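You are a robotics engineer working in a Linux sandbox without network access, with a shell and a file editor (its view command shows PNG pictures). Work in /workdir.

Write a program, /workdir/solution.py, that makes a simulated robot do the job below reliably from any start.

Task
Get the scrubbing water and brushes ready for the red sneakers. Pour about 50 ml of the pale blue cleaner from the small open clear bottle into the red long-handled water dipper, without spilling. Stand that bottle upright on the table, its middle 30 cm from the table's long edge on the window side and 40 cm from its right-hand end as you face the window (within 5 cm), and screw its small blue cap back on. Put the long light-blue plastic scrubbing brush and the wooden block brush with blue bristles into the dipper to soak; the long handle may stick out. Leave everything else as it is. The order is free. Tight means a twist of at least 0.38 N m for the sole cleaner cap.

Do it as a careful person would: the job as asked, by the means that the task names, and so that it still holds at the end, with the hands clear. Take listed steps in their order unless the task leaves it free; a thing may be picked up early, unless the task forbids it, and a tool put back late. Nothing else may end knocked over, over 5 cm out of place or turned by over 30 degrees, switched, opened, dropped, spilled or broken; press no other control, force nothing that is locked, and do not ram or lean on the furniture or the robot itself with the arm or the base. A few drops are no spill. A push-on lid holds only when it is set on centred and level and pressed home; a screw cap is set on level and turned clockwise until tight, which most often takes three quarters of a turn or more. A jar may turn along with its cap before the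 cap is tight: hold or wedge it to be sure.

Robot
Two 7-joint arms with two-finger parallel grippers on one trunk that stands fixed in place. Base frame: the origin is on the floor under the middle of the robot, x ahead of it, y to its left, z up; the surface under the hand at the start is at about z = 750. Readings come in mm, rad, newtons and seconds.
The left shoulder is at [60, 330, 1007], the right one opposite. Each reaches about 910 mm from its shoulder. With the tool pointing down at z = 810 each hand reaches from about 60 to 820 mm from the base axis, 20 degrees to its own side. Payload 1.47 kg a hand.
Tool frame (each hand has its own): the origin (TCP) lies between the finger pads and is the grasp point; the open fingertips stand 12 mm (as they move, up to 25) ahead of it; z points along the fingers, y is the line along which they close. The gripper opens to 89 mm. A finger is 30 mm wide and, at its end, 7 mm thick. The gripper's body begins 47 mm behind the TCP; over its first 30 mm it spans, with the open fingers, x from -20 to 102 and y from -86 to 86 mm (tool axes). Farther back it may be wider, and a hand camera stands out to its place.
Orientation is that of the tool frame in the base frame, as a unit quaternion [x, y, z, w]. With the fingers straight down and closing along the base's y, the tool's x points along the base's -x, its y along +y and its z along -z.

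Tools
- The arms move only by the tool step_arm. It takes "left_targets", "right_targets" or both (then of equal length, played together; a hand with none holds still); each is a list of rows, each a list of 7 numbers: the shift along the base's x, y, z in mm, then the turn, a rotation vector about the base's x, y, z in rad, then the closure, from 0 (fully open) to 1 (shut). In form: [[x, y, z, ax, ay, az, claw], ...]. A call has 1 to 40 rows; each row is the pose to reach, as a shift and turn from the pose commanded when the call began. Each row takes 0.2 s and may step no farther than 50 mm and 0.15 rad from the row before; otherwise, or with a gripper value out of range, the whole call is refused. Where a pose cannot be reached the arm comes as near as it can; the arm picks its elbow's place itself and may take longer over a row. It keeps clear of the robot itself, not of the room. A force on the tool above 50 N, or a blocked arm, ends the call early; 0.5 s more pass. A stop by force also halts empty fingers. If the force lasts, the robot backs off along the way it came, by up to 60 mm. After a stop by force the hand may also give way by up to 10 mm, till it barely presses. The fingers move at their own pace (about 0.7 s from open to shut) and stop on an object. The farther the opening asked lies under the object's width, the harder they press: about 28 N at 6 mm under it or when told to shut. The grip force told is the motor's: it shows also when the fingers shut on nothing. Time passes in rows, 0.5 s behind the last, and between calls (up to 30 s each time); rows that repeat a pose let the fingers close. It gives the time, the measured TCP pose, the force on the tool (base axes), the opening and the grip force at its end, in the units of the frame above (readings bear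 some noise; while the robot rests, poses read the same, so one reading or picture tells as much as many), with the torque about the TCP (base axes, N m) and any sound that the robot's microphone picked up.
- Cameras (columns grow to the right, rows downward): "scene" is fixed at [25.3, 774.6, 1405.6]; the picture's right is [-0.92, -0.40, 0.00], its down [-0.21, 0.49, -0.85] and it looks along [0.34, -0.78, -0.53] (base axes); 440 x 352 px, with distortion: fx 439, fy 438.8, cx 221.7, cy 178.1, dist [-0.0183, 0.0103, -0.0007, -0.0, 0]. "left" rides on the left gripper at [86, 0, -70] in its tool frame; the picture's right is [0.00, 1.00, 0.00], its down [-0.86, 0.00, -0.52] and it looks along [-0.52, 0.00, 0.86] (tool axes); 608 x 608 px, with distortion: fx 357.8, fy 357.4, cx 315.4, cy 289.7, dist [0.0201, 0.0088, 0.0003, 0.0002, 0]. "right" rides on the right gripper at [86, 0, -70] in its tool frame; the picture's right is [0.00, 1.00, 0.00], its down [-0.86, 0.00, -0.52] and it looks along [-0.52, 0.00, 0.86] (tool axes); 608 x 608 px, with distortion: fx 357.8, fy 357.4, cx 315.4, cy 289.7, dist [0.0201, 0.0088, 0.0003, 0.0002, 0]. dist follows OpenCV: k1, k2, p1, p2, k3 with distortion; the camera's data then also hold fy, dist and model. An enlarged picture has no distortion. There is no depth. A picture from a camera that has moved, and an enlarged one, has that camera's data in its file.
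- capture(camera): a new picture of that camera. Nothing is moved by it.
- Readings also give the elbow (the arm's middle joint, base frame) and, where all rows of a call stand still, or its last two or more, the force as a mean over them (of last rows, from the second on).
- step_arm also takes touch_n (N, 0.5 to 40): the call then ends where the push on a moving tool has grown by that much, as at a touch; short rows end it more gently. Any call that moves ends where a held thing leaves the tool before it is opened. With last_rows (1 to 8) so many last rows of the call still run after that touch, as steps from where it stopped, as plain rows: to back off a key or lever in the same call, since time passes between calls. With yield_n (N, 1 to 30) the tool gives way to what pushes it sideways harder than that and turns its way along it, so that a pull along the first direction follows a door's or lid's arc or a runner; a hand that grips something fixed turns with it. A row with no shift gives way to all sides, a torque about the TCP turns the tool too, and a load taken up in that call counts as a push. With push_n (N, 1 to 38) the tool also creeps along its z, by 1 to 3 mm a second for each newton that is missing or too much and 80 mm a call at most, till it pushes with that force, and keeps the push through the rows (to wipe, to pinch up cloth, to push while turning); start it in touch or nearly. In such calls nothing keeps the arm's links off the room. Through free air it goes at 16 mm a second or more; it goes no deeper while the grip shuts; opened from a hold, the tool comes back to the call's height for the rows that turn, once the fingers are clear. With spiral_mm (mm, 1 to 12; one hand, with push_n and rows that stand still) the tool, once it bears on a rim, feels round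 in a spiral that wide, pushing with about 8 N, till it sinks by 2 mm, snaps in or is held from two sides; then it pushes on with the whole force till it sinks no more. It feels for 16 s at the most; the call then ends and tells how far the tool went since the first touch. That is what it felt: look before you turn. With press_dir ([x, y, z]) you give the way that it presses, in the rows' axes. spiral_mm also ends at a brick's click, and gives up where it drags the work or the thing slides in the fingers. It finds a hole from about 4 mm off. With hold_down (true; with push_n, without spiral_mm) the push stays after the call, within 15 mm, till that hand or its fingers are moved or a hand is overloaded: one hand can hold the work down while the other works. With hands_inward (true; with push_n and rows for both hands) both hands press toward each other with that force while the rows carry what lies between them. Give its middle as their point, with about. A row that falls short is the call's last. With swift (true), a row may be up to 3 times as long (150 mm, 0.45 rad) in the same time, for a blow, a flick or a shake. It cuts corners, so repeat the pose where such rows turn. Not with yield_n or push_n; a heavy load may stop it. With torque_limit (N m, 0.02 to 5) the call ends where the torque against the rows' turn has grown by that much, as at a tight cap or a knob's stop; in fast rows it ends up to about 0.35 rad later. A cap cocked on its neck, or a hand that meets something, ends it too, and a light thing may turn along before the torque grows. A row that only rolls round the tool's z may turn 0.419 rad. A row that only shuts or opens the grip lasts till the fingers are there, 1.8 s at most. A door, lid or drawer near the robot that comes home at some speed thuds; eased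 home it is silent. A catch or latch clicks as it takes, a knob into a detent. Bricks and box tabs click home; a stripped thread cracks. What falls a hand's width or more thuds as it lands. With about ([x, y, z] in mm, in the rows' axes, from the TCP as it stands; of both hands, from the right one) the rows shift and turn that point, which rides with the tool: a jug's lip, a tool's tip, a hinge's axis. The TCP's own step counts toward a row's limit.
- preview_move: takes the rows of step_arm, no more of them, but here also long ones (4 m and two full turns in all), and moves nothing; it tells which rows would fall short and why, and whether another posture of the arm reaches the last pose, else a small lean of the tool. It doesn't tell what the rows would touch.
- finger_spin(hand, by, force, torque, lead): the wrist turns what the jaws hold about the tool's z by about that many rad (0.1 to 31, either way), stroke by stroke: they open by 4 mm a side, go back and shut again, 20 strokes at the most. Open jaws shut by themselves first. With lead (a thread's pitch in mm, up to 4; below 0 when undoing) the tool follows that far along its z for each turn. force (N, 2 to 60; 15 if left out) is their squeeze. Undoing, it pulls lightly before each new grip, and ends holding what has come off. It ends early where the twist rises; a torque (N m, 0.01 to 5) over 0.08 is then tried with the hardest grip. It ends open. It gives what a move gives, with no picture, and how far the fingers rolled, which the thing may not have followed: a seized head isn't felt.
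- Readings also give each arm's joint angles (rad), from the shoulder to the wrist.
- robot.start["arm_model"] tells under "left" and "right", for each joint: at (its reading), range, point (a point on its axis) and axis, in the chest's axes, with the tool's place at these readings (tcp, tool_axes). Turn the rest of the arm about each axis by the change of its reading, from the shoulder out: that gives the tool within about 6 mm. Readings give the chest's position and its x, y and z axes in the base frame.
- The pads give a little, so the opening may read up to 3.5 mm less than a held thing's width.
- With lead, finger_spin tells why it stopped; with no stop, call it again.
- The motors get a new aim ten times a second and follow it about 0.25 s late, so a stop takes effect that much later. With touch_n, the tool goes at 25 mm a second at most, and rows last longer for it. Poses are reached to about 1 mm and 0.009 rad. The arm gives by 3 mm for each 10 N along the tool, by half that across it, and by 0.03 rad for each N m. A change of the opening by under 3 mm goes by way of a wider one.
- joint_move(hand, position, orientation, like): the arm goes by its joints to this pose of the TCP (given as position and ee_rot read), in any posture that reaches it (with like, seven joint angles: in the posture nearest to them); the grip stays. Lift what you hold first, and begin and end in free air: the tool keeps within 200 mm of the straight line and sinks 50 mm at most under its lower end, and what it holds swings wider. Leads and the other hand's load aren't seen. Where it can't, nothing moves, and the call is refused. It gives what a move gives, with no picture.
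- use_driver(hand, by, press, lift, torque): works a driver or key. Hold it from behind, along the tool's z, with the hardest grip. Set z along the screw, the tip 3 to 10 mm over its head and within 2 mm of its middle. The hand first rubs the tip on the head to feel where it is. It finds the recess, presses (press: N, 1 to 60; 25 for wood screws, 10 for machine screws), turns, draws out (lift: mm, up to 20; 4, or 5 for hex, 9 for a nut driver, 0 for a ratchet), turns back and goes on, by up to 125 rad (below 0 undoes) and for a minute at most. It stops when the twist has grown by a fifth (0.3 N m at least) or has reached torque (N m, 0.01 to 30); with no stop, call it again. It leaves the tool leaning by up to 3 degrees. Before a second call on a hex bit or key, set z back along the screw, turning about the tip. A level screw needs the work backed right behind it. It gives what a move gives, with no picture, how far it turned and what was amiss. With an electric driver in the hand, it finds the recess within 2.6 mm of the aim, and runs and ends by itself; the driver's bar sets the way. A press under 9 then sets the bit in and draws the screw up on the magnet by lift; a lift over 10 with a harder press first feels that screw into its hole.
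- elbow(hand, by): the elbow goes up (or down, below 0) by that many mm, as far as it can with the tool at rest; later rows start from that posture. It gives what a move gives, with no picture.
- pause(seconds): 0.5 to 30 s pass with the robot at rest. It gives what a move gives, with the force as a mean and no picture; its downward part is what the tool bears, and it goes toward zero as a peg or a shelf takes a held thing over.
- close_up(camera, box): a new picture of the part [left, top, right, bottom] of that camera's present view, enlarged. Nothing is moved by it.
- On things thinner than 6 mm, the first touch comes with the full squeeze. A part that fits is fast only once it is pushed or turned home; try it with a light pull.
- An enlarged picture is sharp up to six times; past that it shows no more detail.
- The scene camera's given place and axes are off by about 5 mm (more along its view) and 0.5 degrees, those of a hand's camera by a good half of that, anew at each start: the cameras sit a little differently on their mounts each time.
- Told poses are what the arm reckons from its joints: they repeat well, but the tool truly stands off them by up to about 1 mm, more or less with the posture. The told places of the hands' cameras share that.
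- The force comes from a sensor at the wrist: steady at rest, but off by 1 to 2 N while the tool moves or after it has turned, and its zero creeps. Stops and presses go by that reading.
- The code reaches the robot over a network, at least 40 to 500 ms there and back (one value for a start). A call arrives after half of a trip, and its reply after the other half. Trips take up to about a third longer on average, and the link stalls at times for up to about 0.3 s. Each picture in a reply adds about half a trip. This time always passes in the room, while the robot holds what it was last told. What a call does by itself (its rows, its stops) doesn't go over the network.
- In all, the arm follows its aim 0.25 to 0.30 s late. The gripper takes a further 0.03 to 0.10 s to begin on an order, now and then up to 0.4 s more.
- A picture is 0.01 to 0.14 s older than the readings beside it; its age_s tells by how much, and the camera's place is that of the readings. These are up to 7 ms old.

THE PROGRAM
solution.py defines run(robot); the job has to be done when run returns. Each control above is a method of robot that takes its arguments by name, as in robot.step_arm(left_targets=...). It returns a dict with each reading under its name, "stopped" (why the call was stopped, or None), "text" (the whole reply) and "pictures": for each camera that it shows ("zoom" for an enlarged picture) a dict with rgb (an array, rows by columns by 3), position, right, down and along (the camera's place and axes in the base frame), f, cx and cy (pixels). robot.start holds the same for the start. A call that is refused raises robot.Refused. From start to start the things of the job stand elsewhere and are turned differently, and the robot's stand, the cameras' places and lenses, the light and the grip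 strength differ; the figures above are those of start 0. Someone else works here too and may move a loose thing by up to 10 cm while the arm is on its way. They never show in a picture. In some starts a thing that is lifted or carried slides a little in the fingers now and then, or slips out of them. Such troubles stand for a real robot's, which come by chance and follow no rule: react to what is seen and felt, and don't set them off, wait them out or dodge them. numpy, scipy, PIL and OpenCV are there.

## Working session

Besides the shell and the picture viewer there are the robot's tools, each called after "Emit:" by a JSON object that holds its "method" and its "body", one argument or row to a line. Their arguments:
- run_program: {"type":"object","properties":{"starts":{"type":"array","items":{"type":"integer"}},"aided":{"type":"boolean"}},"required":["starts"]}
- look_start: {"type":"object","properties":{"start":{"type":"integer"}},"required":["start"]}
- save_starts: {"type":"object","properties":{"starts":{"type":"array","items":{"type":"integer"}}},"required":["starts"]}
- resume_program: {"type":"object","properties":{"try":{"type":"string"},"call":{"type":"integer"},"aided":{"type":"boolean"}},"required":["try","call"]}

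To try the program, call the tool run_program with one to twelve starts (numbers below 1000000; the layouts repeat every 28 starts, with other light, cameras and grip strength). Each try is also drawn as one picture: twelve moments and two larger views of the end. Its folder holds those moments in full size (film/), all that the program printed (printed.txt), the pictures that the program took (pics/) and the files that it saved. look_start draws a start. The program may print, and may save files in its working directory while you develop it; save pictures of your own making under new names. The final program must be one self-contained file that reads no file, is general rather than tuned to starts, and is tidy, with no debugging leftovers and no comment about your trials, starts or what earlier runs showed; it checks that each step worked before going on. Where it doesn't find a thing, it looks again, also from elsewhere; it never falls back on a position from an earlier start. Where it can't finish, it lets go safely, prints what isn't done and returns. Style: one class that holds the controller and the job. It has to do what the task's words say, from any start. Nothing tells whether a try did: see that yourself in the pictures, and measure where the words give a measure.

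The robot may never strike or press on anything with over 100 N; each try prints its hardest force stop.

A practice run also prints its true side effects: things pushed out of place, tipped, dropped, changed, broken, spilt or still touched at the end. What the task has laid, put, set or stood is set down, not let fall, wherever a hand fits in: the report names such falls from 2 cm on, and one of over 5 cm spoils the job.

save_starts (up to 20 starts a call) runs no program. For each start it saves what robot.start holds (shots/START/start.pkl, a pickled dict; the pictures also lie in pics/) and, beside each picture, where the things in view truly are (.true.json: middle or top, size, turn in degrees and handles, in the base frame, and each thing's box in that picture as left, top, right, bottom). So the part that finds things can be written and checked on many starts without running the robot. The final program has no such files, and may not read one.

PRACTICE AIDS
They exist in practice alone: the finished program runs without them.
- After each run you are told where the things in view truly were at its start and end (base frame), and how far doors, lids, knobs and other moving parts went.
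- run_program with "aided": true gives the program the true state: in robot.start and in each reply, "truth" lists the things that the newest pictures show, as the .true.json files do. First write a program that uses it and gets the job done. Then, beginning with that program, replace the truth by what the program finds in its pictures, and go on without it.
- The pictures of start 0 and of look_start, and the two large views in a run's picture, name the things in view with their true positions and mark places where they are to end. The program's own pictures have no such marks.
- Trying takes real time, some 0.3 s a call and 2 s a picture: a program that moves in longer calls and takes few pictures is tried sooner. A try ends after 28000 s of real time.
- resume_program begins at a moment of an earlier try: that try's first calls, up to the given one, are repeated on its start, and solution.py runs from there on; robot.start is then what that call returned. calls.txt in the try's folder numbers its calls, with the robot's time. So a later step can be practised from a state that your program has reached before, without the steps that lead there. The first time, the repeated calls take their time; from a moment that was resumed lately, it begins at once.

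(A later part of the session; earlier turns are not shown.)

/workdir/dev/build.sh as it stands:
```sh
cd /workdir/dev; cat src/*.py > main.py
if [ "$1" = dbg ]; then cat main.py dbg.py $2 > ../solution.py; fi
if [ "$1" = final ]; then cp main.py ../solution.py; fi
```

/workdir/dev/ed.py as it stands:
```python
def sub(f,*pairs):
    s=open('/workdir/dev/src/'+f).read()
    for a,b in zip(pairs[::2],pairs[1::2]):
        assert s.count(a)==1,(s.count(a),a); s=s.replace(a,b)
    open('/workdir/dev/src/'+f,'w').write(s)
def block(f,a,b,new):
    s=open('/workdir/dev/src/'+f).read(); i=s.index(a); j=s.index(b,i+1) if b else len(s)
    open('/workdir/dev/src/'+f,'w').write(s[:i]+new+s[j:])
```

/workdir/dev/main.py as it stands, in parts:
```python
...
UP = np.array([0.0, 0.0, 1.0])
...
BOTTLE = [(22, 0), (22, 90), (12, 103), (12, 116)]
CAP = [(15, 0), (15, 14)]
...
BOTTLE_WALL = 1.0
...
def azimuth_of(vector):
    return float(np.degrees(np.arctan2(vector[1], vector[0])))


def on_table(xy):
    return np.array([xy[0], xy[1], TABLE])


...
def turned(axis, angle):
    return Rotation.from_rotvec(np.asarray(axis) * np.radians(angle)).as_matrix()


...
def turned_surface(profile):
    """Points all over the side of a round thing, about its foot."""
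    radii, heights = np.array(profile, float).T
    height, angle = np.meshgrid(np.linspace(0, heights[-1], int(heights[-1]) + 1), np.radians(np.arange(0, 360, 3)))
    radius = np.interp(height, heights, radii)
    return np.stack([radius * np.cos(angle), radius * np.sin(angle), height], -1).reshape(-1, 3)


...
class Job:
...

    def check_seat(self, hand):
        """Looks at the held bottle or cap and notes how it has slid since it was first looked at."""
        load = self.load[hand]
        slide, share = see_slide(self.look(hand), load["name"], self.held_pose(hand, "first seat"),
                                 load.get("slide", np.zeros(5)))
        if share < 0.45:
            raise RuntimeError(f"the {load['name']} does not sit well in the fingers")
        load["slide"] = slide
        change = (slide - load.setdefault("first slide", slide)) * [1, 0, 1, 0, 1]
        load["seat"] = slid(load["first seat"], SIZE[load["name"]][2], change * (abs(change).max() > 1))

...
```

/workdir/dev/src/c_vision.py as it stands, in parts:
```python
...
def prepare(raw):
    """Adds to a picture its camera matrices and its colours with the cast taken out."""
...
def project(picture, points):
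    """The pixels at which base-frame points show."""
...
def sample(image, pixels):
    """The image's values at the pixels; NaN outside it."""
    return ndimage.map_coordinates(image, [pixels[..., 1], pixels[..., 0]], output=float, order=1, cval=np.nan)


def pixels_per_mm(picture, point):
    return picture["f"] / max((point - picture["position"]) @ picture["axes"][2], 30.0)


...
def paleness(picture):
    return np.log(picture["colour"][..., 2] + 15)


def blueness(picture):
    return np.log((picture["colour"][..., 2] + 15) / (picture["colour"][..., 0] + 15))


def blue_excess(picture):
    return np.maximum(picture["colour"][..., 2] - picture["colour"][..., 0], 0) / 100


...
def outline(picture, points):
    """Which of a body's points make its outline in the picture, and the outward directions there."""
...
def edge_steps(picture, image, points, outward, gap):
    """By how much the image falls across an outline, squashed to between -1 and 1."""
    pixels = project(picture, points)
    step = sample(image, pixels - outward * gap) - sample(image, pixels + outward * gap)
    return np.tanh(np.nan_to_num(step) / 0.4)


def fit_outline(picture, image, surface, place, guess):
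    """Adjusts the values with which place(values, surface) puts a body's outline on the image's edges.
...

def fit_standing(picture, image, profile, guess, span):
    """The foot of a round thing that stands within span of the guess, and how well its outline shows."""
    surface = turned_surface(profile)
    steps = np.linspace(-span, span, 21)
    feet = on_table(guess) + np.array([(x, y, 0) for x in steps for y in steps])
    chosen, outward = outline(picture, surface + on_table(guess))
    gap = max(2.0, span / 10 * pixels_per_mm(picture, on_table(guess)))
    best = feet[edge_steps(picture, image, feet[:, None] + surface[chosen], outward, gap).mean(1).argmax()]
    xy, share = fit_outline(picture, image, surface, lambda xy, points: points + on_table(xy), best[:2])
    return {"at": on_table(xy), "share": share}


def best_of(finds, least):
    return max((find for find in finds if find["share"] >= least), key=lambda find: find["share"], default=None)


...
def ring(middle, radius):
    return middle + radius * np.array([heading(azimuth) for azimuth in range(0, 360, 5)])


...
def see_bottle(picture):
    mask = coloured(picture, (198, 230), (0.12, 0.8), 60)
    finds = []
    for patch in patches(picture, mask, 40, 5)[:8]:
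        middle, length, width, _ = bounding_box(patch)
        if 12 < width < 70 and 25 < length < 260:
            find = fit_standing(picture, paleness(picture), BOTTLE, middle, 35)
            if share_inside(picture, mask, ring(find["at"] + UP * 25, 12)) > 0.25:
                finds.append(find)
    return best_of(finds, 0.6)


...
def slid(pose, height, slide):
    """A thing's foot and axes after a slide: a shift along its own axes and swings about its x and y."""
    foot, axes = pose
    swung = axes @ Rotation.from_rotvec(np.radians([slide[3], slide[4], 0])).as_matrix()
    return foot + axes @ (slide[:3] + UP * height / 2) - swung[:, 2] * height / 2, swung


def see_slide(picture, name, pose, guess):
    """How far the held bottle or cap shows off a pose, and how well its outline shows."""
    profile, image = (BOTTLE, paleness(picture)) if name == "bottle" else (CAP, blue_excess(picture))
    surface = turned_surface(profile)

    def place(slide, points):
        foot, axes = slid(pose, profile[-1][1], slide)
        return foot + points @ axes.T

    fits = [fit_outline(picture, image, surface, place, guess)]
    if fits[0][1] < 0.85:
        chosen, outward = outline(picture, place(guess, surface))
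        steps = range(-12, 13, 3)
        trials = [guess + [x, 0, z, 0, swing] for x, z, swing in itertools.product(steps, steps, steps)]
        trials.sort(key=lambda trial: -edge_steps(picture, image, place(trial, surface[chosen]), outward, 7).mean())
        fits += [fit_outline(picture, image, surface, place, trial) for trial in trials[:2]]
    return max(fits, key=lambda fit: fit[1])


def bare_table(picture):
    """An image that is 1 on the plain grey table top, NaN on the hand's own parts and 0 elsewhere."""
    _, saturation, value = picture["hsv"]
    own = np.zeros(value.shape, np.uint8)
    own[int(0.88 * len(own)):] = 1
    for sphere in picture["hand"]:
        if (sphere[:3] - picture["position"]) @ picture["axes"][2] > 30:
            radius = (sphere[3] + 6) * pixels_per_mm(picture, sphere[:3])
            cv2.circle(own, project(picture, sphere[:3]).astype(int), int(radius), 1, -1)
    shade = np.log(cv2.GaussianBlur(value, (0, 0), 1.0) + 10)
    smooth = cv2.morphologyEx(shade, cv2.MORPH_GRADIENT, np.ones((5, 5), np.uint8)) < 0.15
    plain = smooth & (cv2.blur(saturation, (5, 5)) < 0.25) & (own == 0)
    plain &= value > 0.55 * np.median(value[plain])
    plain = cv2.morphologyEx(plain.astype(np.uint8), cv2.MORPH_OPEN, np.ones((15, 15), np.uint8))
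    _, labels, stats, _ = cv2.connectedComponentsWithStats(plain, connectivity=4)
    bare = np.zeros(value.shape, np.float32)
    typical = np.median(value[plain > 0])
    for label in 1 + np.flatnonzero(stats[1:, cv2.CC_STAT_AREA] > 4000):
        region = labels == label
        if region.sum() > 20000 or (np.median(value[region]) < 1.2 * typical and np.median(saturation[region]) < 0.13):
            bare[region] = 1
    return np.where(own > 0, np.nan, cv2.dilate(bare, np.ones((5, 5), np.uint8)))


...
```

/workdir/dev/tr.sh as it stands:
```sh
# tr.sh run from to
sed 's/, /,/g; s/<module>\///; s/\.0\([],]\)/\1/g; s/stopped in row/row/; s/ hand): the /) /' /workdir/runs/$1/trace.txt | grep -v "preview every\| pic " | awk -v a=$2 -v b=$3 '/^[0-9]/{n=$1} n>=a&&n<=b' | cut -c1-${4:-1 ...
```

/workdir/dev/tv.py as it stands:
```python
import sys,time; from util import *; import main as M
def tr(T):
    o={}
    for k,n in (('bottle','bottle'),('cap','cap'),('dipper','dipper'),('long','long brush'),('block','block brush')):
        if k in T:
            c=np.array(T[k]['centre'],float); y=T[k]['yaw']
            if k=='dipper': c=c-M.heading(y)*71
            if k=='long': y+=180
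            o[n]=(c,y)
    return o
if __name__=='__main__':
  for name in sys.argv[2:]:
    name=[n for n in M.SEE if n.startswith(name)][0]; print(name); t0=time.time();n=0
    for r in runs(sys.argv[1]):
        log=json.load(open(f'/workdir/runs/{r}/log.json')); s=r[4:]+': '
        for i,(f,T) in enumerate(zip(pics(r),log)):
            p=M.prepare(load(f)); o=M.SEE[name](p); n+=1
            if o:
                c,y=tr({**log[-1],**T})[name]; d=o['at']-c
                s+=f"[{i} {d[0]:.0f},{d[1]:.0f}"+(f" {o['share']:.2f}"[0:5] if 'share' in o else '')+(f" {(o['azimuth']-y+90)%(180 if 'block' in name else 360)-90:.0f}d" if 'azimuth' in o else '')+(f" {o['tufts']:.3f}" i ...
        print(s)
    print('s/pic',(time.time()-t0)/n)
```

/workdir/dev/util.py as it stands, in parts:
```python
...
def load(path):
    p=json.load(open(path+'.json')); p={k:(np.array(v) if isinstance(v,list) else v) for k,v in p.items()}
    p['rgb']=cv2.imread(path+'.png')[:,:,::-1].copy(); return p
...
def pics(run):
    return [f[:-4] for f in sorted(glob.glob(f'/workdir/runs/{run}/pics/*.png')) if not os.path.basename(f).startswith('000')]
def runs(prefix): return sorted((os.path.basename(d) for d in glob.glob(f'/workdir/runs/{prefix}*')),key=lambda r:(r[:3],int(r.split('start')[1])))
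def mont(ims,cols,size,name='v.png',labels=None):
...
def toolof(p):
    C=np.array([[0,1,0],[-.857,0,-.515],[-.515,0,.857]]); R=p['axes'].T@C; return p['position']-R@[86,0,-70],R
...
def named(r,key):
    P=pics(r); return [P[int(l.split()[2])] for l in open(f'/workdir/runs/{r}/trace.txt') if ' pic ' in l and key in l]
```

View /workdir/dev/v.png

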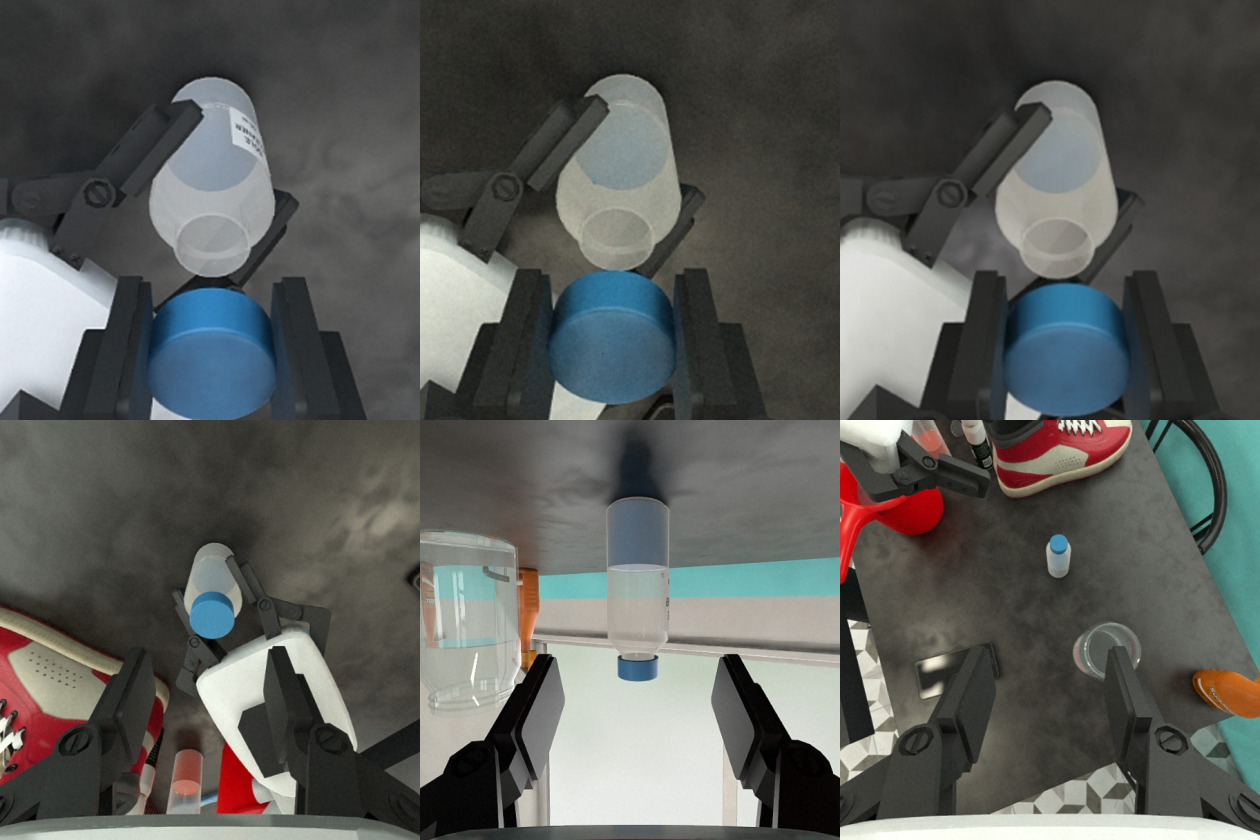

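```bash
cd /workdir/dev && sh tr.sh 012_start12 0 400 150 | grep -A70 "soak_block" | grep -v "rate_routes\|^  File\|^    [a-z~]" | head -42; ls ../runs/012_start12 ../runs/012_start12/film; python -c "
from util import *
P=pics('012_start12'); ims=[load(P[i])['rgb'] for i in (27,28,29,31,32)]
ims.append(cv2.imread(sorted(glob.glob('/workdir/runs/012_start12/film/*'))[-1])[:,:,::-1])
mont(ims,3,420)"
```

```text
94 187.3 soak_block_brush/approach/choose l [296.2,86.7,1059.9] F [0.3,0,-0.1] Tz 0.0 w 71.6 0.0 q [0.5,-0.5,0.3,2.2,0.1,1.4,2.3]  
     choose [0,90,20] (0.2s)
96 189.2 soak_block_brush/approach/move l [295.7,87.2,940.7] F [0,0.2,0.2] Tz 0.01 w 56.0 0.1 q [0.5,-0.4,0.3,2.5,0.1,1,2.3]  
     still_there ('block brush',True,{'at': [296,71.2,750],'azimuth': 90,'share': 0.83}) (0.0s)
98 191.1 soak_block_brush/approach/move l [296.7,91.1,859.3] F [0.2,0.1,0] Tz 0.0 w 55.7 0.1 q [0.5,-0.3,0.3,2.7,0.1,0.8,2.3]  
     still_there ('block brush',True,{'at': [296.2,70.1,750],'azimuth': 90.1,'share': 0.74}) (0.0s)
100 193.8 soak_block_brush/move l [295.9,90.8,782.1] F [0.1,0.5,-0.2] Tz 0.0 w 55.7 0.0 q [0.4,-0,0.4,2.7,0,0.5,2.3]  
101 195.9 soak_block_brush/take/grip l [296,90.7,782.3] F [0.1,-0.2,-0.2] Tz 0.01 w 33.9 27.7 q [0.4,-0,0.4,2.7,0,0.5,2.3]  
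102 198.2 soak_block_brush/move l [296.6,90.4,971.3] F [0.5,0,-1.2] Tz -0.01 w 33.9 28.3 q [0.5,-0.5,0.3,2.5,0.1,1.1,2.2]  
104 204.0 soak_block_brush/choose/move l [434.3,-49,973.1] F [0.3,-0.1,-0.9] Tz 0.0 w 33.9 27.7 q [0.6,0.2,0.2,1.8,-0.1,1.2,0]  
     choose [-46.6] (0.1s)
      TRUE block [419,-34,961] yaw 133.0 tilt 2 [938,984]
106 206.1 soak_block_brush/move l [433,-47.4,908.8] F [0.1,0.3,-0.9] Tz 0.0 w 33.9 27.9 q [0.6,0.3,0.2,1.9,-0.1,1,0]  
107 210.0 soak_block_brush/move l [434.7,-48,837.5] F [-0.5,0.2,-0.1] Tz 0.01 w 33.9 28.1 q [0.6,0.4,0.2,2,-0.1,0.8,0.1]  
108 211.3 soak_block_brush/let_go/grip l [434.8,-47.9,837.8] F [0,-0.1,-0.1] Tz 0.01 w 44.1 0.1 q [0.6,0.4,0.2,2,-0.1,0.8,0.1]  
109 213.2 soak_block_brush/rise/move l [434,-47.7,1058.6] F [0.2,0.1,-0.4] Tz 0.01 w 44.1 0.1 q [0.6,0.2,0.2,1.6,-0.1,1.4,0]  
      TRUE block [413,-33,818] yaw 140.0 tilt 95 [799,837]
111 217.1 soak_long_brush/approach/choose l [380.4,121.3,1060.1] F [-0.2,-0.2,0.3] Tz 0.01 w 44.1 0.0 q [0.3,-0.3,0.3,2.1,-0.1,1.4,1.8]  
     choose [80,20] (0.2s)
113 218.9 soak_long_brush/approach/move l [380.5,121.1,959.8] F [-0.1,-0.5,0.2] Tz 0.0 w 46.1 0.1 q [0.3,-0.3,0.3,2.3,-0.1,1.1,1.9]  
      TRUE block [412,-33,818] yaw 140.0 tilt 94 [799,837]
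     still_there ('long brush',True,{'at': [390.2,147.4,750],'azimuth': 69.0}) (0.0s)
115 220.8 soak_long_brush/approach/move l [381.7,125.1,900.4] F [0,0.4,0] Tz 0.01 w 46.1 0.0 q [0.3,-0.2,0.4,2.4,-0.1,0.9,1.9]  
     still_there ('long brush',True,{'at': [389,144.4,750],'azimuth': 69.1}) (0.0s)
117 222.7 soak_long_brush/move l [380.1,120.9,818.1] F [0.1,-0.5,-0.2] Tz 0.01 w 46.1 0.0 q [0.3,0,0.4,2.5,-0.3,0.7,2.1]  
118 224.3 soak_long_brush/move l [380.7,122.5,777.3] F [0.1,0,0.2] Tz 0.01 w 46.1 0.1 q [0.3,0.1,0.4,2.5,-0.4,0.6,2.2]  
119 225.6 soak_long_brush/take/grip l [379.8,123,778.2] F [-0.1,0,0.5] Tz 0.0 w 22.0 27.6 q [0.3,0.1,0.4,2.5,-0.4,0.6,2.2]  
120 227.9 soak_long_brush/move l [380.7,121.7,967.4] F [0.3,0.1,-0.4] Tz 0.01 w 22.0 27.3 q [0.3,-0.3,0.4,2.3,-0.1,1.1,1.9]  
122 233.5 soak_long_brush/choose/move l [373.4,-22.6,1052.5] F [0.5,0,-0.7] Tz 0.05 w 22.0 28.0 q [0.6,0.7,0.5,0.9,-0.2,2.2,0.2]  
     choose [-46.6] (0.1s)
      TRUE long [380,-30,1024] yaw 134.0 tilt 46 [929,1119]
124 236.0 soak_long_brush/move l [373.6,-22.8,953.6] F [0,-0.1,0] Tz 0.0 w 22.0 27.7 q [0.5,0.6,0.5,1.3,-0.2,1.9,0.2]  
125 238.7 soak_long_brush/move l [372.6,-23.2,917.9] F [0.6,1,-0.2] Tz 0.1 w 22.0 28.2 q [0.5,0.6,0.5,1.4,-0.2,1.8,0.2] STOP row 9 (left) force on the
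126 240.0 soak_long_brush/let_go/grip l [372.5,-24,917.9] F [0,0.3,0] Tz 0.02 w 35.7 0.1 q [0.5,0.7,0.5,1.4,-0.2,1.8,0.2]  
127 242.1 soak_long_brush/move l [396.8,-48.7,1033.1] F [0.2,-0.1,-0.3] Tz 0.0 w 35.7 0.0 q [0.7,1,0.4,0.4,-0.3,2.4,0.1]  ['left hand out of reach,app
Traceback (most recent call last):
RuntimeError: the left hand fell short of its aim

../runs/012_start12:
calls.txt
film
film.png
log.json
pics
printed.txt
solution.py
trace.txt

../runs/012_start12/film:
00_0s.png
01_19s.png
02_32s.png
03_49s.png
04_68s.png
05_86s.png
06_97s.png
07_120s.png
08_154s.png
09_187s.png
10_210s.png
11_242s.png
```

View /workdir/dev/v.png

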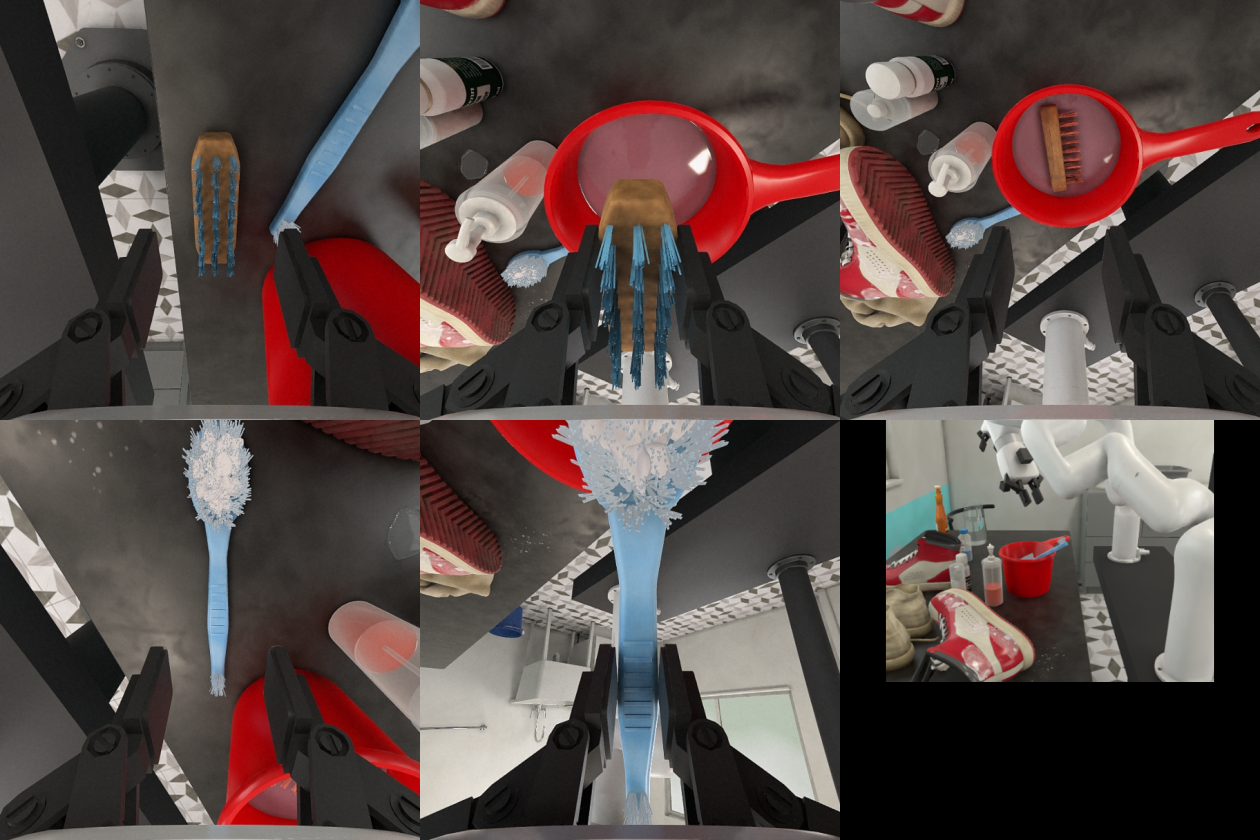

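```bash
cd /workdir/runs && ls -d 00* | tr '\n' ' '; for r in 00[5-9]*; do grep -l "scrubbing" $r/solution.py >/dev/null && grep -c "long" $r/printed.txt | sed "s/^/$r /"; done; tail -n 14 $(grep -l " 864" 00*/printed.txt | tail -1) | cut -c1-220
```

```text
003_start0 004_start0 005_start0 006_start0 007_start0 008_start12 008_start3 009_start5 009_start9 008_start12 2
008_start3 2
009_start5 2
009_start9 2
 t 37.8 left [297.3, 118.1, 857.5] F [0.0, 2.2, 11.6] T [-0.64, -0.05, 0.03] w 58.0 0.2 q [0.14, -0.422, 0.609, 2.731, 0.356, 0.778, 2.025]   []
 t 39.8 left [302.5, 112.9, 848.5] F [1.0, -0.2, -1.0] T [0.03, 0.12, -0.01] w 57.6 0.1 q [0.159, -0.403, 0.602, 2.768, 0.407, 0.679, 1.984] STOP stopped in row 4 (left hand): the force on the tool passed its limit at 50
grip t 41.4 left [302.7, 113.3, 848.4] F [-0.1, 0.0, -0.6] T [-0.01, -0.01, 0.0] w 0.0 22.9 q [0.154, -0.401, 0.606, 2.765, 0.4, 0.681, 1.99]   ['stops so far: 1, the hardest at 50 N']
 t 43.2 left [294.7, 120.1, 1040.8] F [0.1, 0.4, -0.4] T [-0.07, 0.03, 0.0] w 0.0 22.8 q [0.127, -0.646, 0.452, 2.337, 0.269, 1.403, 2.018]   ['stops so far: 1, the hardest at 50 N']
 t 47.9 left [419.4, 35.4, 1039.3] F [0.2, 0.3, -0.1] T [-0.06, 0.02, -0.02] w 0.0 23.1 q [0.422, -0.124, 0.248, 1.988, 0.04, 1.185, -0.129]   ['stops so far: 1, the hardest at 50 N']
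 t 50.1 left [420.0, 35.2, 870.3] F [0.6, -0.1, 0.9] T [-0.07, 0.01, 0.02] w 0.0 22.8 q [0.421, 0.065, 0.262, 2.292, -0.005, 0.7, -0.098]   ['stops so far: 1, the hardest at 50 N']
 t 52.8 left [419.9, 35.8, 835.2] F [0.4, 0.1, 0.4] T [0.01, -0.03, 0.01] w 0.0 22.8 q [0.428, 0.14, 0.257, 2.316, -0.049, 0.611, -0.065] STOP stopped in row 8 (left hand): the force on the tool changed by as much as was
   TRUTH {'name': 'blue scrubbing brush', 'centre': [401.0, 19.0, 857.0], 'size': [235.0, 49.0, 30.0], 'yaw': 135.0, 'tilt': 51, 'foot_top_z': [755.0, 958.0]}
   TRUTH {'name': 'blue-bristled block brush', 'centre': [295.0, 120.0, 771.0], 'size': [112.0, 34.0, 43.0], 'yaw': -90.0, 'tilt': 0, 'foot_top_z': [750.0, 793.0]}
grip t 54.7 left [420.5, 35.6, 836.8] F [1.8, 0.3, 3.6] T [0.0, 0.11, 0.05] w 42.0 0.0 q [0.428, 0.136, 0.257, 2.32, -0.049, 0.606, -0.061]   ['stops so far: 1, the hardest at 50 N']
 t 57.1 left [418.2, 36.5, 1008.7] F [-0.6, 0.1, -0.2] T [-0.02, -0.1, -0.01] w 42.4 0.0 q [0.412, -0.115, 0.258, 2.063, 0.044, 1.105, -0.138]   ['stops so far: 1, the hardest at 50 N']
   TRUTH {'name': 'blue scrubbing brush', 'centre': [399.0, 14.0, 864.0], 'size': [235.0, 49.0, 30.0], 'yaw': 170.0, 'tilt': 36, 'foot_top_z': [782.0, 946.0]}
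   TRUTH {'name': 'blue-bristled block brush', 'centre': [295.0, 120.0, 771.0], 'size': [112.0, 34.0, 43.0], 'yaw': -90.0, 'tilt': 0, 'foot_top_z': [750.0, 793.0]}
   TRUTH {'name': 'red water dipper', 'centre': [411.0, -54.0, 812.0], 'size': [296.0, 153.0, 124.0], 'yaw': -109.0, 'tilt': 0, 'foot_top_z': [750.0, 874.0], 'handles': [[387.0, -126.0, 865.0]]}
```

```bash
cd /workdir/dev && sh tr.sh 012_start25 17 40 175 | grep -v "rate_routes\|still_there"; echo; sh tr.sh 012_start12 55 86 150 | grep -v "rate_routes\|still_there\|let_go" | sed 's/ q \[.*\]//'
```

```text
17 25.3 pour_cleaner/move r [672.2,-149.8,800.4] F [0.5,3.6,0.3] Tz -0.23 w 72.0 0.1 q [0.1,0.7,-0,1.9,2,1,-2.6]  
18 27.0 pour_cleaner/take/grip r [672,-149.9,800.5] F [0.8,3.7,0.3] Tz -0.19 w 43.2 27.7 q [0.1,0.7,-0,1.9,2,1,-2.6]  
      TRUE bottle [671,-152,808] yaw 73.0 tilt 0 [750,866]
     see_slide ('bottle',[0.2,-3.5,-1.1,-0.2,-0.7],0.93) (0.2s)
20 29.6 pour_cleaner/move r [672.6,-150.2,989.8] F [0.6,4.1,-1.4] Tz -0.26 w 43.2 28.1 q [0.1,0.3,-0,2,1.7,0.8,-2.2]  
22 32.2 pour/choose/move r [467.2,-55.9,990.6] F [1.3,3.2,-0.6] Tz 0.24 w 43.2 27.4 q [0.1,0.1,0,2.2,1.3,1.3,-2.3]  
     choose [95.9] (0.2s)
      TRUE bottle [467,-58,998] yaw 113.0 tilt 0 [940,1056]
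     see_slide ('bottle',[0.1,-2.9,0.6,-0.2,-0.2],0.81) (0.2s)
      TRUE bottle [467,-59,998] yaw 113.0 tilt 0 [940,1056]
25 36.3 pour_cleaner/pour/move r [470.9,-87.3,912.6] F [0.3,2.3,-0.3] Tz 0.0 w 43.2 27.4 q [0.3,0,0.2,2.2,0.2,0.9,-1.3]  
      TRUE bottle [470,-82,918] yaw 130.0 tilt 62 [867,970]
      TRUE bottle [470,-81,919] yaw 130.0 tilt 62 [867,970]
     see_slide ('bottle',[0.3,-3.7,-0.3,-0.1,-0.7],0.94) (0.0s)
28 40.0 pour_cleaner/pour/move r [470.8,-85,912.2] F [0.2,2,-0.7] Tz -0.01 w 43.2 27.8 q [0.4,0.2,0.2,2,-0.3,1.1,-0.9]  
      TRUE bottle [470,-78,915] yaw 164.0 tilt 83 [881,950]
     see_slide ('bottle',[0.8,-3.5,-0.6,-0.3,-0.8],0.93) (0.0s)
30 48.4 pour_cleaner/pour/move r [467.4,-55.7,990.5] F [1.3,3.8,0.5] Tz 0.22 w 42.9 26.5 q [0.1,0.1,0,2.3,1.3,1.3,-2.3]  
32 51.3 stand_bottle/choose/move r [697.7,-218.9,989.4] F [0.5,4,-0.4] Tz -0.37 w 42.9 25.7 q [0.1,0.3,-0,2,1.9,0.7,-2.2]  
     choose [42] (0.1s)
33 52.9 pour_cleaner/stand_bottle/move r [697.8,-218.2,841.5] F [0.4,3.9,-0.3] Tz -0.39 w 42.9 25.9 q [0,0.6,-0,2,2.1,0.8,-2.6]  
      TRUE bottle [696,-219,848] yaw 65.0 tilt 0 [790,907]
     see_slide ('bottle',[0.9,-3.4,-1.9,-0.2,-0.4],0.93) (0.2s)
35 54.5 stand_bottle/set_down/move r [697.5,-217.5,810] F [0.5,4.1,-0.5] Tz -0.38 w 42.9 25.9 q [0,0.6,-0,2,2.2,0.9,-2.7]  
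36 56.4 stand_bottle/set_down/move r [698,-217.3,800.6] F [0.1,-0.5,0.3] Tz 0.02 w 42.9 25.0 q [0,0.7,-0,2,2.2,0.9,-2.7] STOP row 7 (right) force on the tool changed by as muc
37 57.7 stand_bottle/let_go/grip r [697.9,-217.3,800.6] F [0.2,-0.2,-0.3] Tz 0.03 w 72.0 0.0 q [0,0.7,-0,2,2.2,0.9,-2.7]  
38 59.4 pour_cleaner/stand_bottle/move r [627.9,-280.2,834.3] F [0,-0.4,-0.2] Tz 0.05 w 72.0 0.1 q [-0.1,0.4,-0.1,2.2,2,1,-2.7]  
      TRUE bottle [696,-219,808] yaw 65.0 tilt 0 [750,866]
     see_level 36.75 (0.1s)
40 62.1 choose/rise/move r [628.6,-280.1,1060.3] F [0,-1,0] Tz 0.08 w 72.0 0.0 q [-0,-0.1,-0.1,2.2,1.6,0.8,-2.1]  

55 101.4 go_to/choose/move r [583.5,-464.6,1151.1] F [-0.4,0.3,0.3] Tz -0.05 w 29.6 27.6  
     choose [0] (0.1s)
      TRUE cap [587,-455,1136] yaw 5.0 tilt 39 [1118,1155]
57 105.7 hold_bottle/approach/choose l [585.3,-240.3,1060.1] F [0.3,-0.3,-0.2] Tz 0.04 w 88.7 0.0  
     choose [-23.3] (0.2s)
59 107.7 hold_bottle/approach/move l [585.2,-239.3,949] F [0.5,-0.6,-0.5] Tz 0.07 w 71.9 0.1  
61 109.6 hold_bottle/approach/move l [586.5,-240.4,863.3] F [0.5,-0.4,0.4] Tz 0.03 w 71.9 0.2  
63 112.5 close_bottle/hold_bottle/move l [650.5,-267.1,822] F [0.4,-0.4,-0.2] Tz 0.06 w 71.9 0.1  
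64 113.6 close_bottle/hold_bottle/move l [650.1,-268.3,824] F [0.3,-0.4,-0.1] Tz 0.05 w 71.9 0.0  
65 115.6 hold_bottle/take/grip l [650.1,-268.1,823.6] F [0.4,-0.4,0.3] Tz 0.04 w 43.5 27.8  
66 119.7 close_bottle/seat_cap/move r [658.1,-271.3,926.8] F [-0.7,0.7,-0.7] Tz -0.01 w 29.6 27.9  
      TRUE bottle [657,-272,808] yaw 14.0 tilt 0 [750,866]
      TRUE cap [657,-272,909] yaw -37.0 tilt 1 [902,916]
     see_slide ('cap',[-0.4,4.4,-3,0.2,3.7],0.88) (0.0s)
68 122.5 close_bottle/seat_cap/move r [656.9,-271.5,896.7] F [-0.8,0.9,-0.8] Tz -0.01 w 29.6 27.8  
69 125.7 close_bottle/seat_cap/move r [658.2,-270.6,883.6] F [-0.5,-0.4,0.3] Tz 0.01 w 29.6 28.2 STOP row 10 (right) fo
70 130.6 close_bottle/screw_cap/move r [657.6,-272.6,882.6] F [-1.5,-2.6,3.9] Tz 0.03 w 29.6 28.1  
72 135.7 close_bottle/screw_cap/move r [658.4,-270,880.9] F [0.2,-0.3,-0.1] Tz 0.0 w 40.0 0.0  
73 136.9 screw_cap/take/grip r [658.5,-270.4,880.6] F [0.7,-1.8,0.2] Tz -0.01 w 29.6 28.1  
74 142.0 close_bottle/screw_cap/move r [658.5,-271.7,879.5] F [-1.9,-4.1,3.9] Tz 0.03 w 29.6 27.7  
76 147.4 close_bottle/screw_cap/move r [658.3,-269.1,879.4] F [0,-0.1,0.2] Tz 0.0 w 40.0 0.0  
77 148.7 screw_cap/take/grip r [658.8,-269.9,879.7] F [1.3,-2.6,0.6] Tz 0.01 w 29.9 28.1  
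78 153.6 close_bottle/screw_cap/move r [658.7,-272.2,878.4] F [-0.7,-3.9,3.7] Tz 0.04 w 29.9 27.9  
80 159.2 close_bottle/screw_cap/move r [656.9,-268,878] F [0.3,-0.1,-0.4] Tz 0.0 w 40.0 0.0  
81 160.7 screw_cap/take/grip r [658.3,-270.3,879.1] F [1.5,-2.7,0.2] Tz 0.0 w 29.6 28.7  
82 165.5 close_bottle/screw_cap/move r [657.7,-272.2,878.5] F [0.5,-1.4,0.3] Tz 0.05 w 29.6 27.8 STOP row 18 (right) torq
84 168.2 close_bottle/move r [658.1,-271.6,937.8] F [0.2,-0.5,-0.2] Tz 0.02 w 54.8 0.1  
      TRUE bottle [658,-271,808] yaw 13.0 tilt 0 [750,866]
      TRUE cap [658,-271,862] yaw -26.0 tilt 0 [855,869]
86 170.4 choose/rise/move r [657.5,-271.6,1060.3] F [0,-0.4,-0.2] Tz 0.01 w 54.8 0.1  
```

```bash
cd /workdir/dev && python - <<'E'
from util import *; import main as M
np.set_printoptions(precision=1,suppress=True)
for r,i in (('012_start10',14),('012_start10',6),('012_start10',5),('012_start12',14),('012_start12',6),('012_start25',14),('012_start11',14),('012_start12',25)):
    p=M.prepare(load(pics(r)[i])); c=np.array(json.load(open(f'../runs/{r}/log.json'))[i]['bottle']['centre'],float); c[2]=750
    S=M.turned_surface(M.BOTTLE)
    a=M.fit_outline(p,M.paleness(p),S,lambda v,q:q+M.on_table(v),c[:2]); b=M.fit_outline(p,M.paleness(p),S,lambda v,q:q+v,c)
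    print(r,i,a[0]-c[:2],round(a[1],2),b[0]-c,round(b[1],2))
E
```

```text
012_start10 14 [3.1 1.6] 0.68 [ 1.8 -0.   4.4] 1.0
012_start10 6 [2.2 3.5] 0.67 [1.4 0.7 5.8] 0.79
012_start10 5 [2.2 4.7] 0.88 [1.4 1.6 4.1] 0.92
012_start12 14 [-0.5  7. ] 0.94 [-2.2  5.2  1.9] 1.0
012_start12 6 [-2.6  6.4] 0.9 [-3.5  4.5  1.8] 0.9
012_start25 14 [ 5.6 -0.4] 0.93 [ 6.2  0.2 -1.2] 1.0
012_start11 14 [ 1. -0.] 0.99 [ 1.1  0.1 -0.1] 0.99
012_start12 25 [-3.1  8.9] 1.0 [-5.9  1.6 17.4] 1.0
```

```bash
cd /workdir/dev && python - <<'E'
from ed import *
block('c_vision.py','def fit_standing','def best_of','''def fit_standing(picture, image, profile, guess, span, slack=0.0):
    """Finds a round thing that stands within span of the guess, and how well its outline shows.

    The camera's height is uncertain, so the foot may show up to slack above or below the table.
    """
    def foot(values):
        return on_table(values) + UP * slack * np.tanh(values[2] / 7)

    surface = turned_surface(profile)
    steps = np.linspace(-span, span, 21)
    feet = on_table(guess) + np.array([(x, y, 0) for x in steps for y in steps])
    chosen, outward = outline(picture, surface + on_table(guess))
    gap = max(2.0, span / 10 * pixels_per_mm(picture, on_table(guess)))
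    best = feet[edge_steps(picture, image, feet[:, None] + surface[chosen], outward, gap).mean(1).argmax()]
    values, share = fit_outline(picture, image, surface, lambda trial, points: points + foot(trial), best * [1, 1, 0])
    return {"at": on_table(values), "foot": foot(values), "share": share}


''')
sub('c_vision.py','BOTTLE, middle, 35)','BOTTLE, middle, 35, slack=7)')
block('c_vision.py','def see_slide','def bare_table','''def see_slide(picture, name, pose, guess):
    """How far the held bottle or cap shows off a pose, and how well its outline shows."""
    if name == "bottle":
        profile, image, free, reach = BOTTLE, paleness(picture), np.ones(5), 60
    else:
        profile, image, free, reach = CAP, blue_excess(picture), np.array([0, 1, 1, 0, 0]), 12
    surface = turned_surface(profile)

    def place(slide, points):
        foot, axes = slid(pose, profile[-1][1], slide * free)
        return foot + points @ axes.T

    fits = [fit_outline(picture, image, surface, place, guess)]
    if fits[0][1] < 0.85:
        trials = []
        for z in range(-reach, 13, 4):
            chosen, outward = outline(picture, place(guess + [0, 0, z, 0, 0], surface))
            for x, swing in itertools.product(range(-12, 13, 3), range(-16, 17, 4)):
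                trial = guess + [x, 0, z, 0, swing]
                trials.append((-edge_steps(picture, image, place(trial, surface[chosen]), outward, 7).mean(), trial))
        trials.sort(key=lambda trial: trial[0])
        fits += [fit_outline(picture, image, surface, place, trial) for _, trial in trials[:3]]
    slide, share = max(fits, key=lambda fit: fit[1])
    return slide * free, share


def see_mouth(picture, foot):
    """Where the open bottle's thin bright rim shows, near that foot, as a place on the table; or None."""
    radius, image = BOTTLE[-1][0] - BOTTLE_WALL / 2, paleness(picture)
    for span, count in ((15, 61), (0.6, 13)):
        steps = np.linspace(-span, span, count)
        feet = foot + np.array([(x, y, 0) for x in steps for y in steps])
        inner, rim, outer = (sample(image, project(picture, feet[:, None] + ring(UP * BOTTLE[-1][1], radius + off)))
                             for off in (-1.5, 0, 1.5))
        score = np.tanh(np.nan_to_num(rim - np.maximum(inner, outer)) / 0.06).mean(1)
        foot = feet[score.argmax()]
    return (foot, score.max())


''')
E
sh build.sh; python - <<'E'
from util import *; import main as M, time
np.set_printoptions(precision=1,suppress=True)
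for r in runs('012')+runs('011'):
    L=named(r,'check_seat'); g=np.zeros(5); s=r+' '
    B=[f for f in L if f not in named(r,'_cap')]
    for k,(name,F,h) in enumerate((('bottle',B,50),('cap',named(r,'_cap/check_seat'),25.5))):
      g=np.zeros(5)
      for i,f in enumerate(F):
        p=M.prepare(load(f)); t,R=toolof(p)
        if i==0: az=M.azimuth_of(R[:,2 if k==0 else 0]); seat=(R.T@(M.on_table(t)-t),R.T@M.turned(M.UP,az))
        g,sh=M.see_slide(p,name,(t+R@seat[0],R@seat[1]),g); s+=f'{g[[0,2,4]] if k==0 else g[1:3]}{sh:.2f} '
        if k and i: m=M.see_mouth(p,M.on_table(t)); s+=f'mouth {R.T@(m[0]-M.on_table(t))} {m[1]:.2f} none {M.see_mouth(p,M.on_table(t)+R[:,0]*40)[1]:.2f}'
    print(s.replace('  ',' '))
E
python tv.py 012 bottle cap dipper
```

```text
012_start10 [-3.2 5.6 -0.3]0.75 [ -1.1 -40.5 -0.8]1.00 [ -1. -40.6 -0.8]1.00 [ -0.8 -40.9 -0.8]0.93 [ -0.8 -40.9 -0.8]1.00 
012_start11 [-0.  0.2 -0.4]0.89 [0.2 1.9 0. ]0.85 [-0.  0.5 -0.4]0.97 [ 0.1 0.6 -0.6]0.92 [-1.2 0.6 -0.8]0.86 [-0.1 0. ]0.67 [-0.1 4.3]0.64 mouth [2. 0.3 0. ] 0.13 none 0.00
012_start12 [-3.1 2.6 -0.4]0.93 [-3.4 4. -0. ]0.78 [-3.7 2.2 -0.6]0.96 [-3.5 2.7 -0.7]0.81 [-3.6 1.9 -0.5]0.90 [ 4.6 -3. ]0.85 [ 4.4 -1.7]0.81 mouth [ 2.8 -4.7 0. ] 0.14 none -0.02
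012_start25 [ 0.5 -1.1 -0.7]0.93 [ 0.6 0.4 -0.4]0.81 [ 0.5 -0.9 -0.8]0.96 [ 0.6 -0.6 -0.9]0.93 [ 0.5 -1.1 -0.7]0.92 [-2.4 -3.2]0.88 [-2.6 3.2]0.76 mouth [ 7.3 0.1 -0. ] -0.02 none -0.04
011_start2 [-2.4 1.7 -0.2]0.92 [-2.3 2.9 -0. ]0.83 [-2.4 1.5 -0.2]0.92 [-2.3 2.3 -0.2]0.89 [-2.2 2.8 0.1]0.85 [-0.6 2. ]0.71 
011_start6 [-0.3 -2.1 -0.4]0.90 [-0.3 -2.1 -0.4]0.96 [-0.3 -1.9 -0.5]1.00 [-0.2 -1.6 -0.6]0.76 [-0.2 -2.3 -0.3]0.93 [ 2.3 -0.8]0.82 
bottle
start10: [0 7,1 1.00][2 3,-9 1.00][4 -4,-3 1.00][5 1,2 0.93][6 1,1 0.79][7 2,-0 0.76][14 2,-0 1.00]
start11: [0 1,-1 1.00][1 2,-6 0.99][2 3,-9 0.75][4 -3,-3 0.94][5 0,-0 0.99][6 0,-1 0.82][7 0,-0 0.86][14 1,0 0.99][15 0,-1 0.96][18 3,4 1.00][19 3,4 1.00][20 3,4 1.00][21 1,-0 0.92][22 -0,-2 0.83][25 1,0 1.00]
start12: [0 4,4 1.00][1 3,10 1.00][2 5,-8 1.00][4 4,-5 0.96][5 -4,4 0.92][6 -3,5 0.90][7 -4,3 0.88][14 -2,5 1.00][15 3,-4 0.94][18 -3,9 1.00][19 -3,9 1.00][20 -3,9 1.00][21 2,6 0.85][22 6,-0 0.89][23 -4,6 0.94][25 -4,6 1.00][28 -250,446 0.64]
start25: [0 5,-5 1.00][1 4,-6 1.00][2 1,-1 1.00][4 2,-1 0.92][5 9,5 1.00][6 6,1 0.96][7 4,1 0.78][14 6,0 1.00][15 -3,1 1.00][18 8,4 1.00][19 8,4 1.00][20 8,4 1.00][21 3,-3 0.90]
s/pic 0.1592709503921808
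cap
start10: [0 5,-1 1.00][2 0,-7 1.00][3 -1,-6 1.00][4 -4,-4 1.00]
start11: [0 -0,-1 1.00][1 2,0 1.00][2 1,-1 0.81][3 1,-7 1.00][4 -0,-8 1.00][15 -1,-1 1.00][16 -1,-1 1.00][23 20,50 1.00][25 20,50 1.00]
start12: [0 4,3 1.00][1 3,6 1.00][2 3,-3 0.75][4 3,-8 1.00][15 2,-5 1.00][16 2,-5 1.00][23 15,57 1.00][25 15,57 1.00]
start25: [0 4,-4 1.00][1 4,-5 1.00][2 -0,4 1.00][4 0,3 1.00][15 -3,-1 1.00][16 -4,-2 1.00]
s/pic 0.07938491596895106
dipper
start10: [2 -2,-5 0.96][3 -1,-7 0.96][4 -2,-8 0.96][9 -2,-7 0.93][10 -2,-8 0.97]
start11: [0 -2,0 0.71][3 0,-9 0.94][4 1,-9 0.96][9 1,-9 0.96][10 1,-9 0.96][18 0,6 0.71][19 -0,6 0.71][20 -0,6 0.71][25 0,5 0.71][26 -0,-3 0.61][28 2,-3 0.60][29 0,-4 0.92][30 -0,-3 0.69][31 -1,-3 0.68]
start12: [0 -1,4 0.83][2 -2,-2 0.71][3 2,-9 0.93][4 2,-8 0.96][9 2,-8 0.94][10 2,-8 0.96][18 -8,10 0.68][26 2,-2 0.62][29 2,1 0.81][30 1,-3 0.65]
start25: [0 2,-5 0.75][2 -1,0 0.85][3 1,-1 0.96][4 1,-2 0.96][9 1,-2 0.96][10 2,-1 0.96][18 6,3 0.76]
s/pic 0.10540920846602496
```

```bash
cd /workdir/dev && python - <<'E'
from ed import *
block('c_vision.py','def see_mouth','def bare_table','')
sub('c_vision.py','return best_of(finds, 0.6)','return best_of(finds, 0.68)')
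E
sh build.sh; cat > t.py <<'E'
from util import *; import main as M, time
np.set_printoptions(precision=1,suppress=True)
ims=[];fs=[]
for r in runs('012')[1:]:
      g=np.zeros(5); s=r
      for i,f in enumerate(named(r,'_cap/check_seat')):
        p=M.prepare(load(f)); t,R=toolof(p)
        if i==0: az=M.azimuth_of(R[:,0]); seat=(R.T@(M.on_table(t)-t),R.T@M.turned(M.UP,az))
        pose=(t+R@seat[0],R@seat[1]); g,sh=M.see_slide(p,'cap',pose,g); s+=f' {g[1:3]} {sh:.2f}'
        ft,ax=M.slid(pose,14,g); S=ft+M.turned_surface(M.CAP)@ax.T; im=p['rgb'].copy()
        for q in M.project(p,S[M.outline(p,S)[0]]): im[int(q[1]+.5),int(q[0]+.5)]=(255,255,0)
        ims.append(im[290:460,230:400]); fs.append(M.blueness(p)[290:460,230:400]*160)
      print(s)
mont(ims+fs,6,230)
E
python t.py
```

```text
012_start11 [-0.1  0. ] 0.67 [-0.1  4.3] 0.64
012_start12 [ 4.6 -3. ] 0.85 [ 4.4 -1.7] 0.81
012_start25 [-2.4 -3.2] 0.88 [-2.6  3.2] 0.76
```

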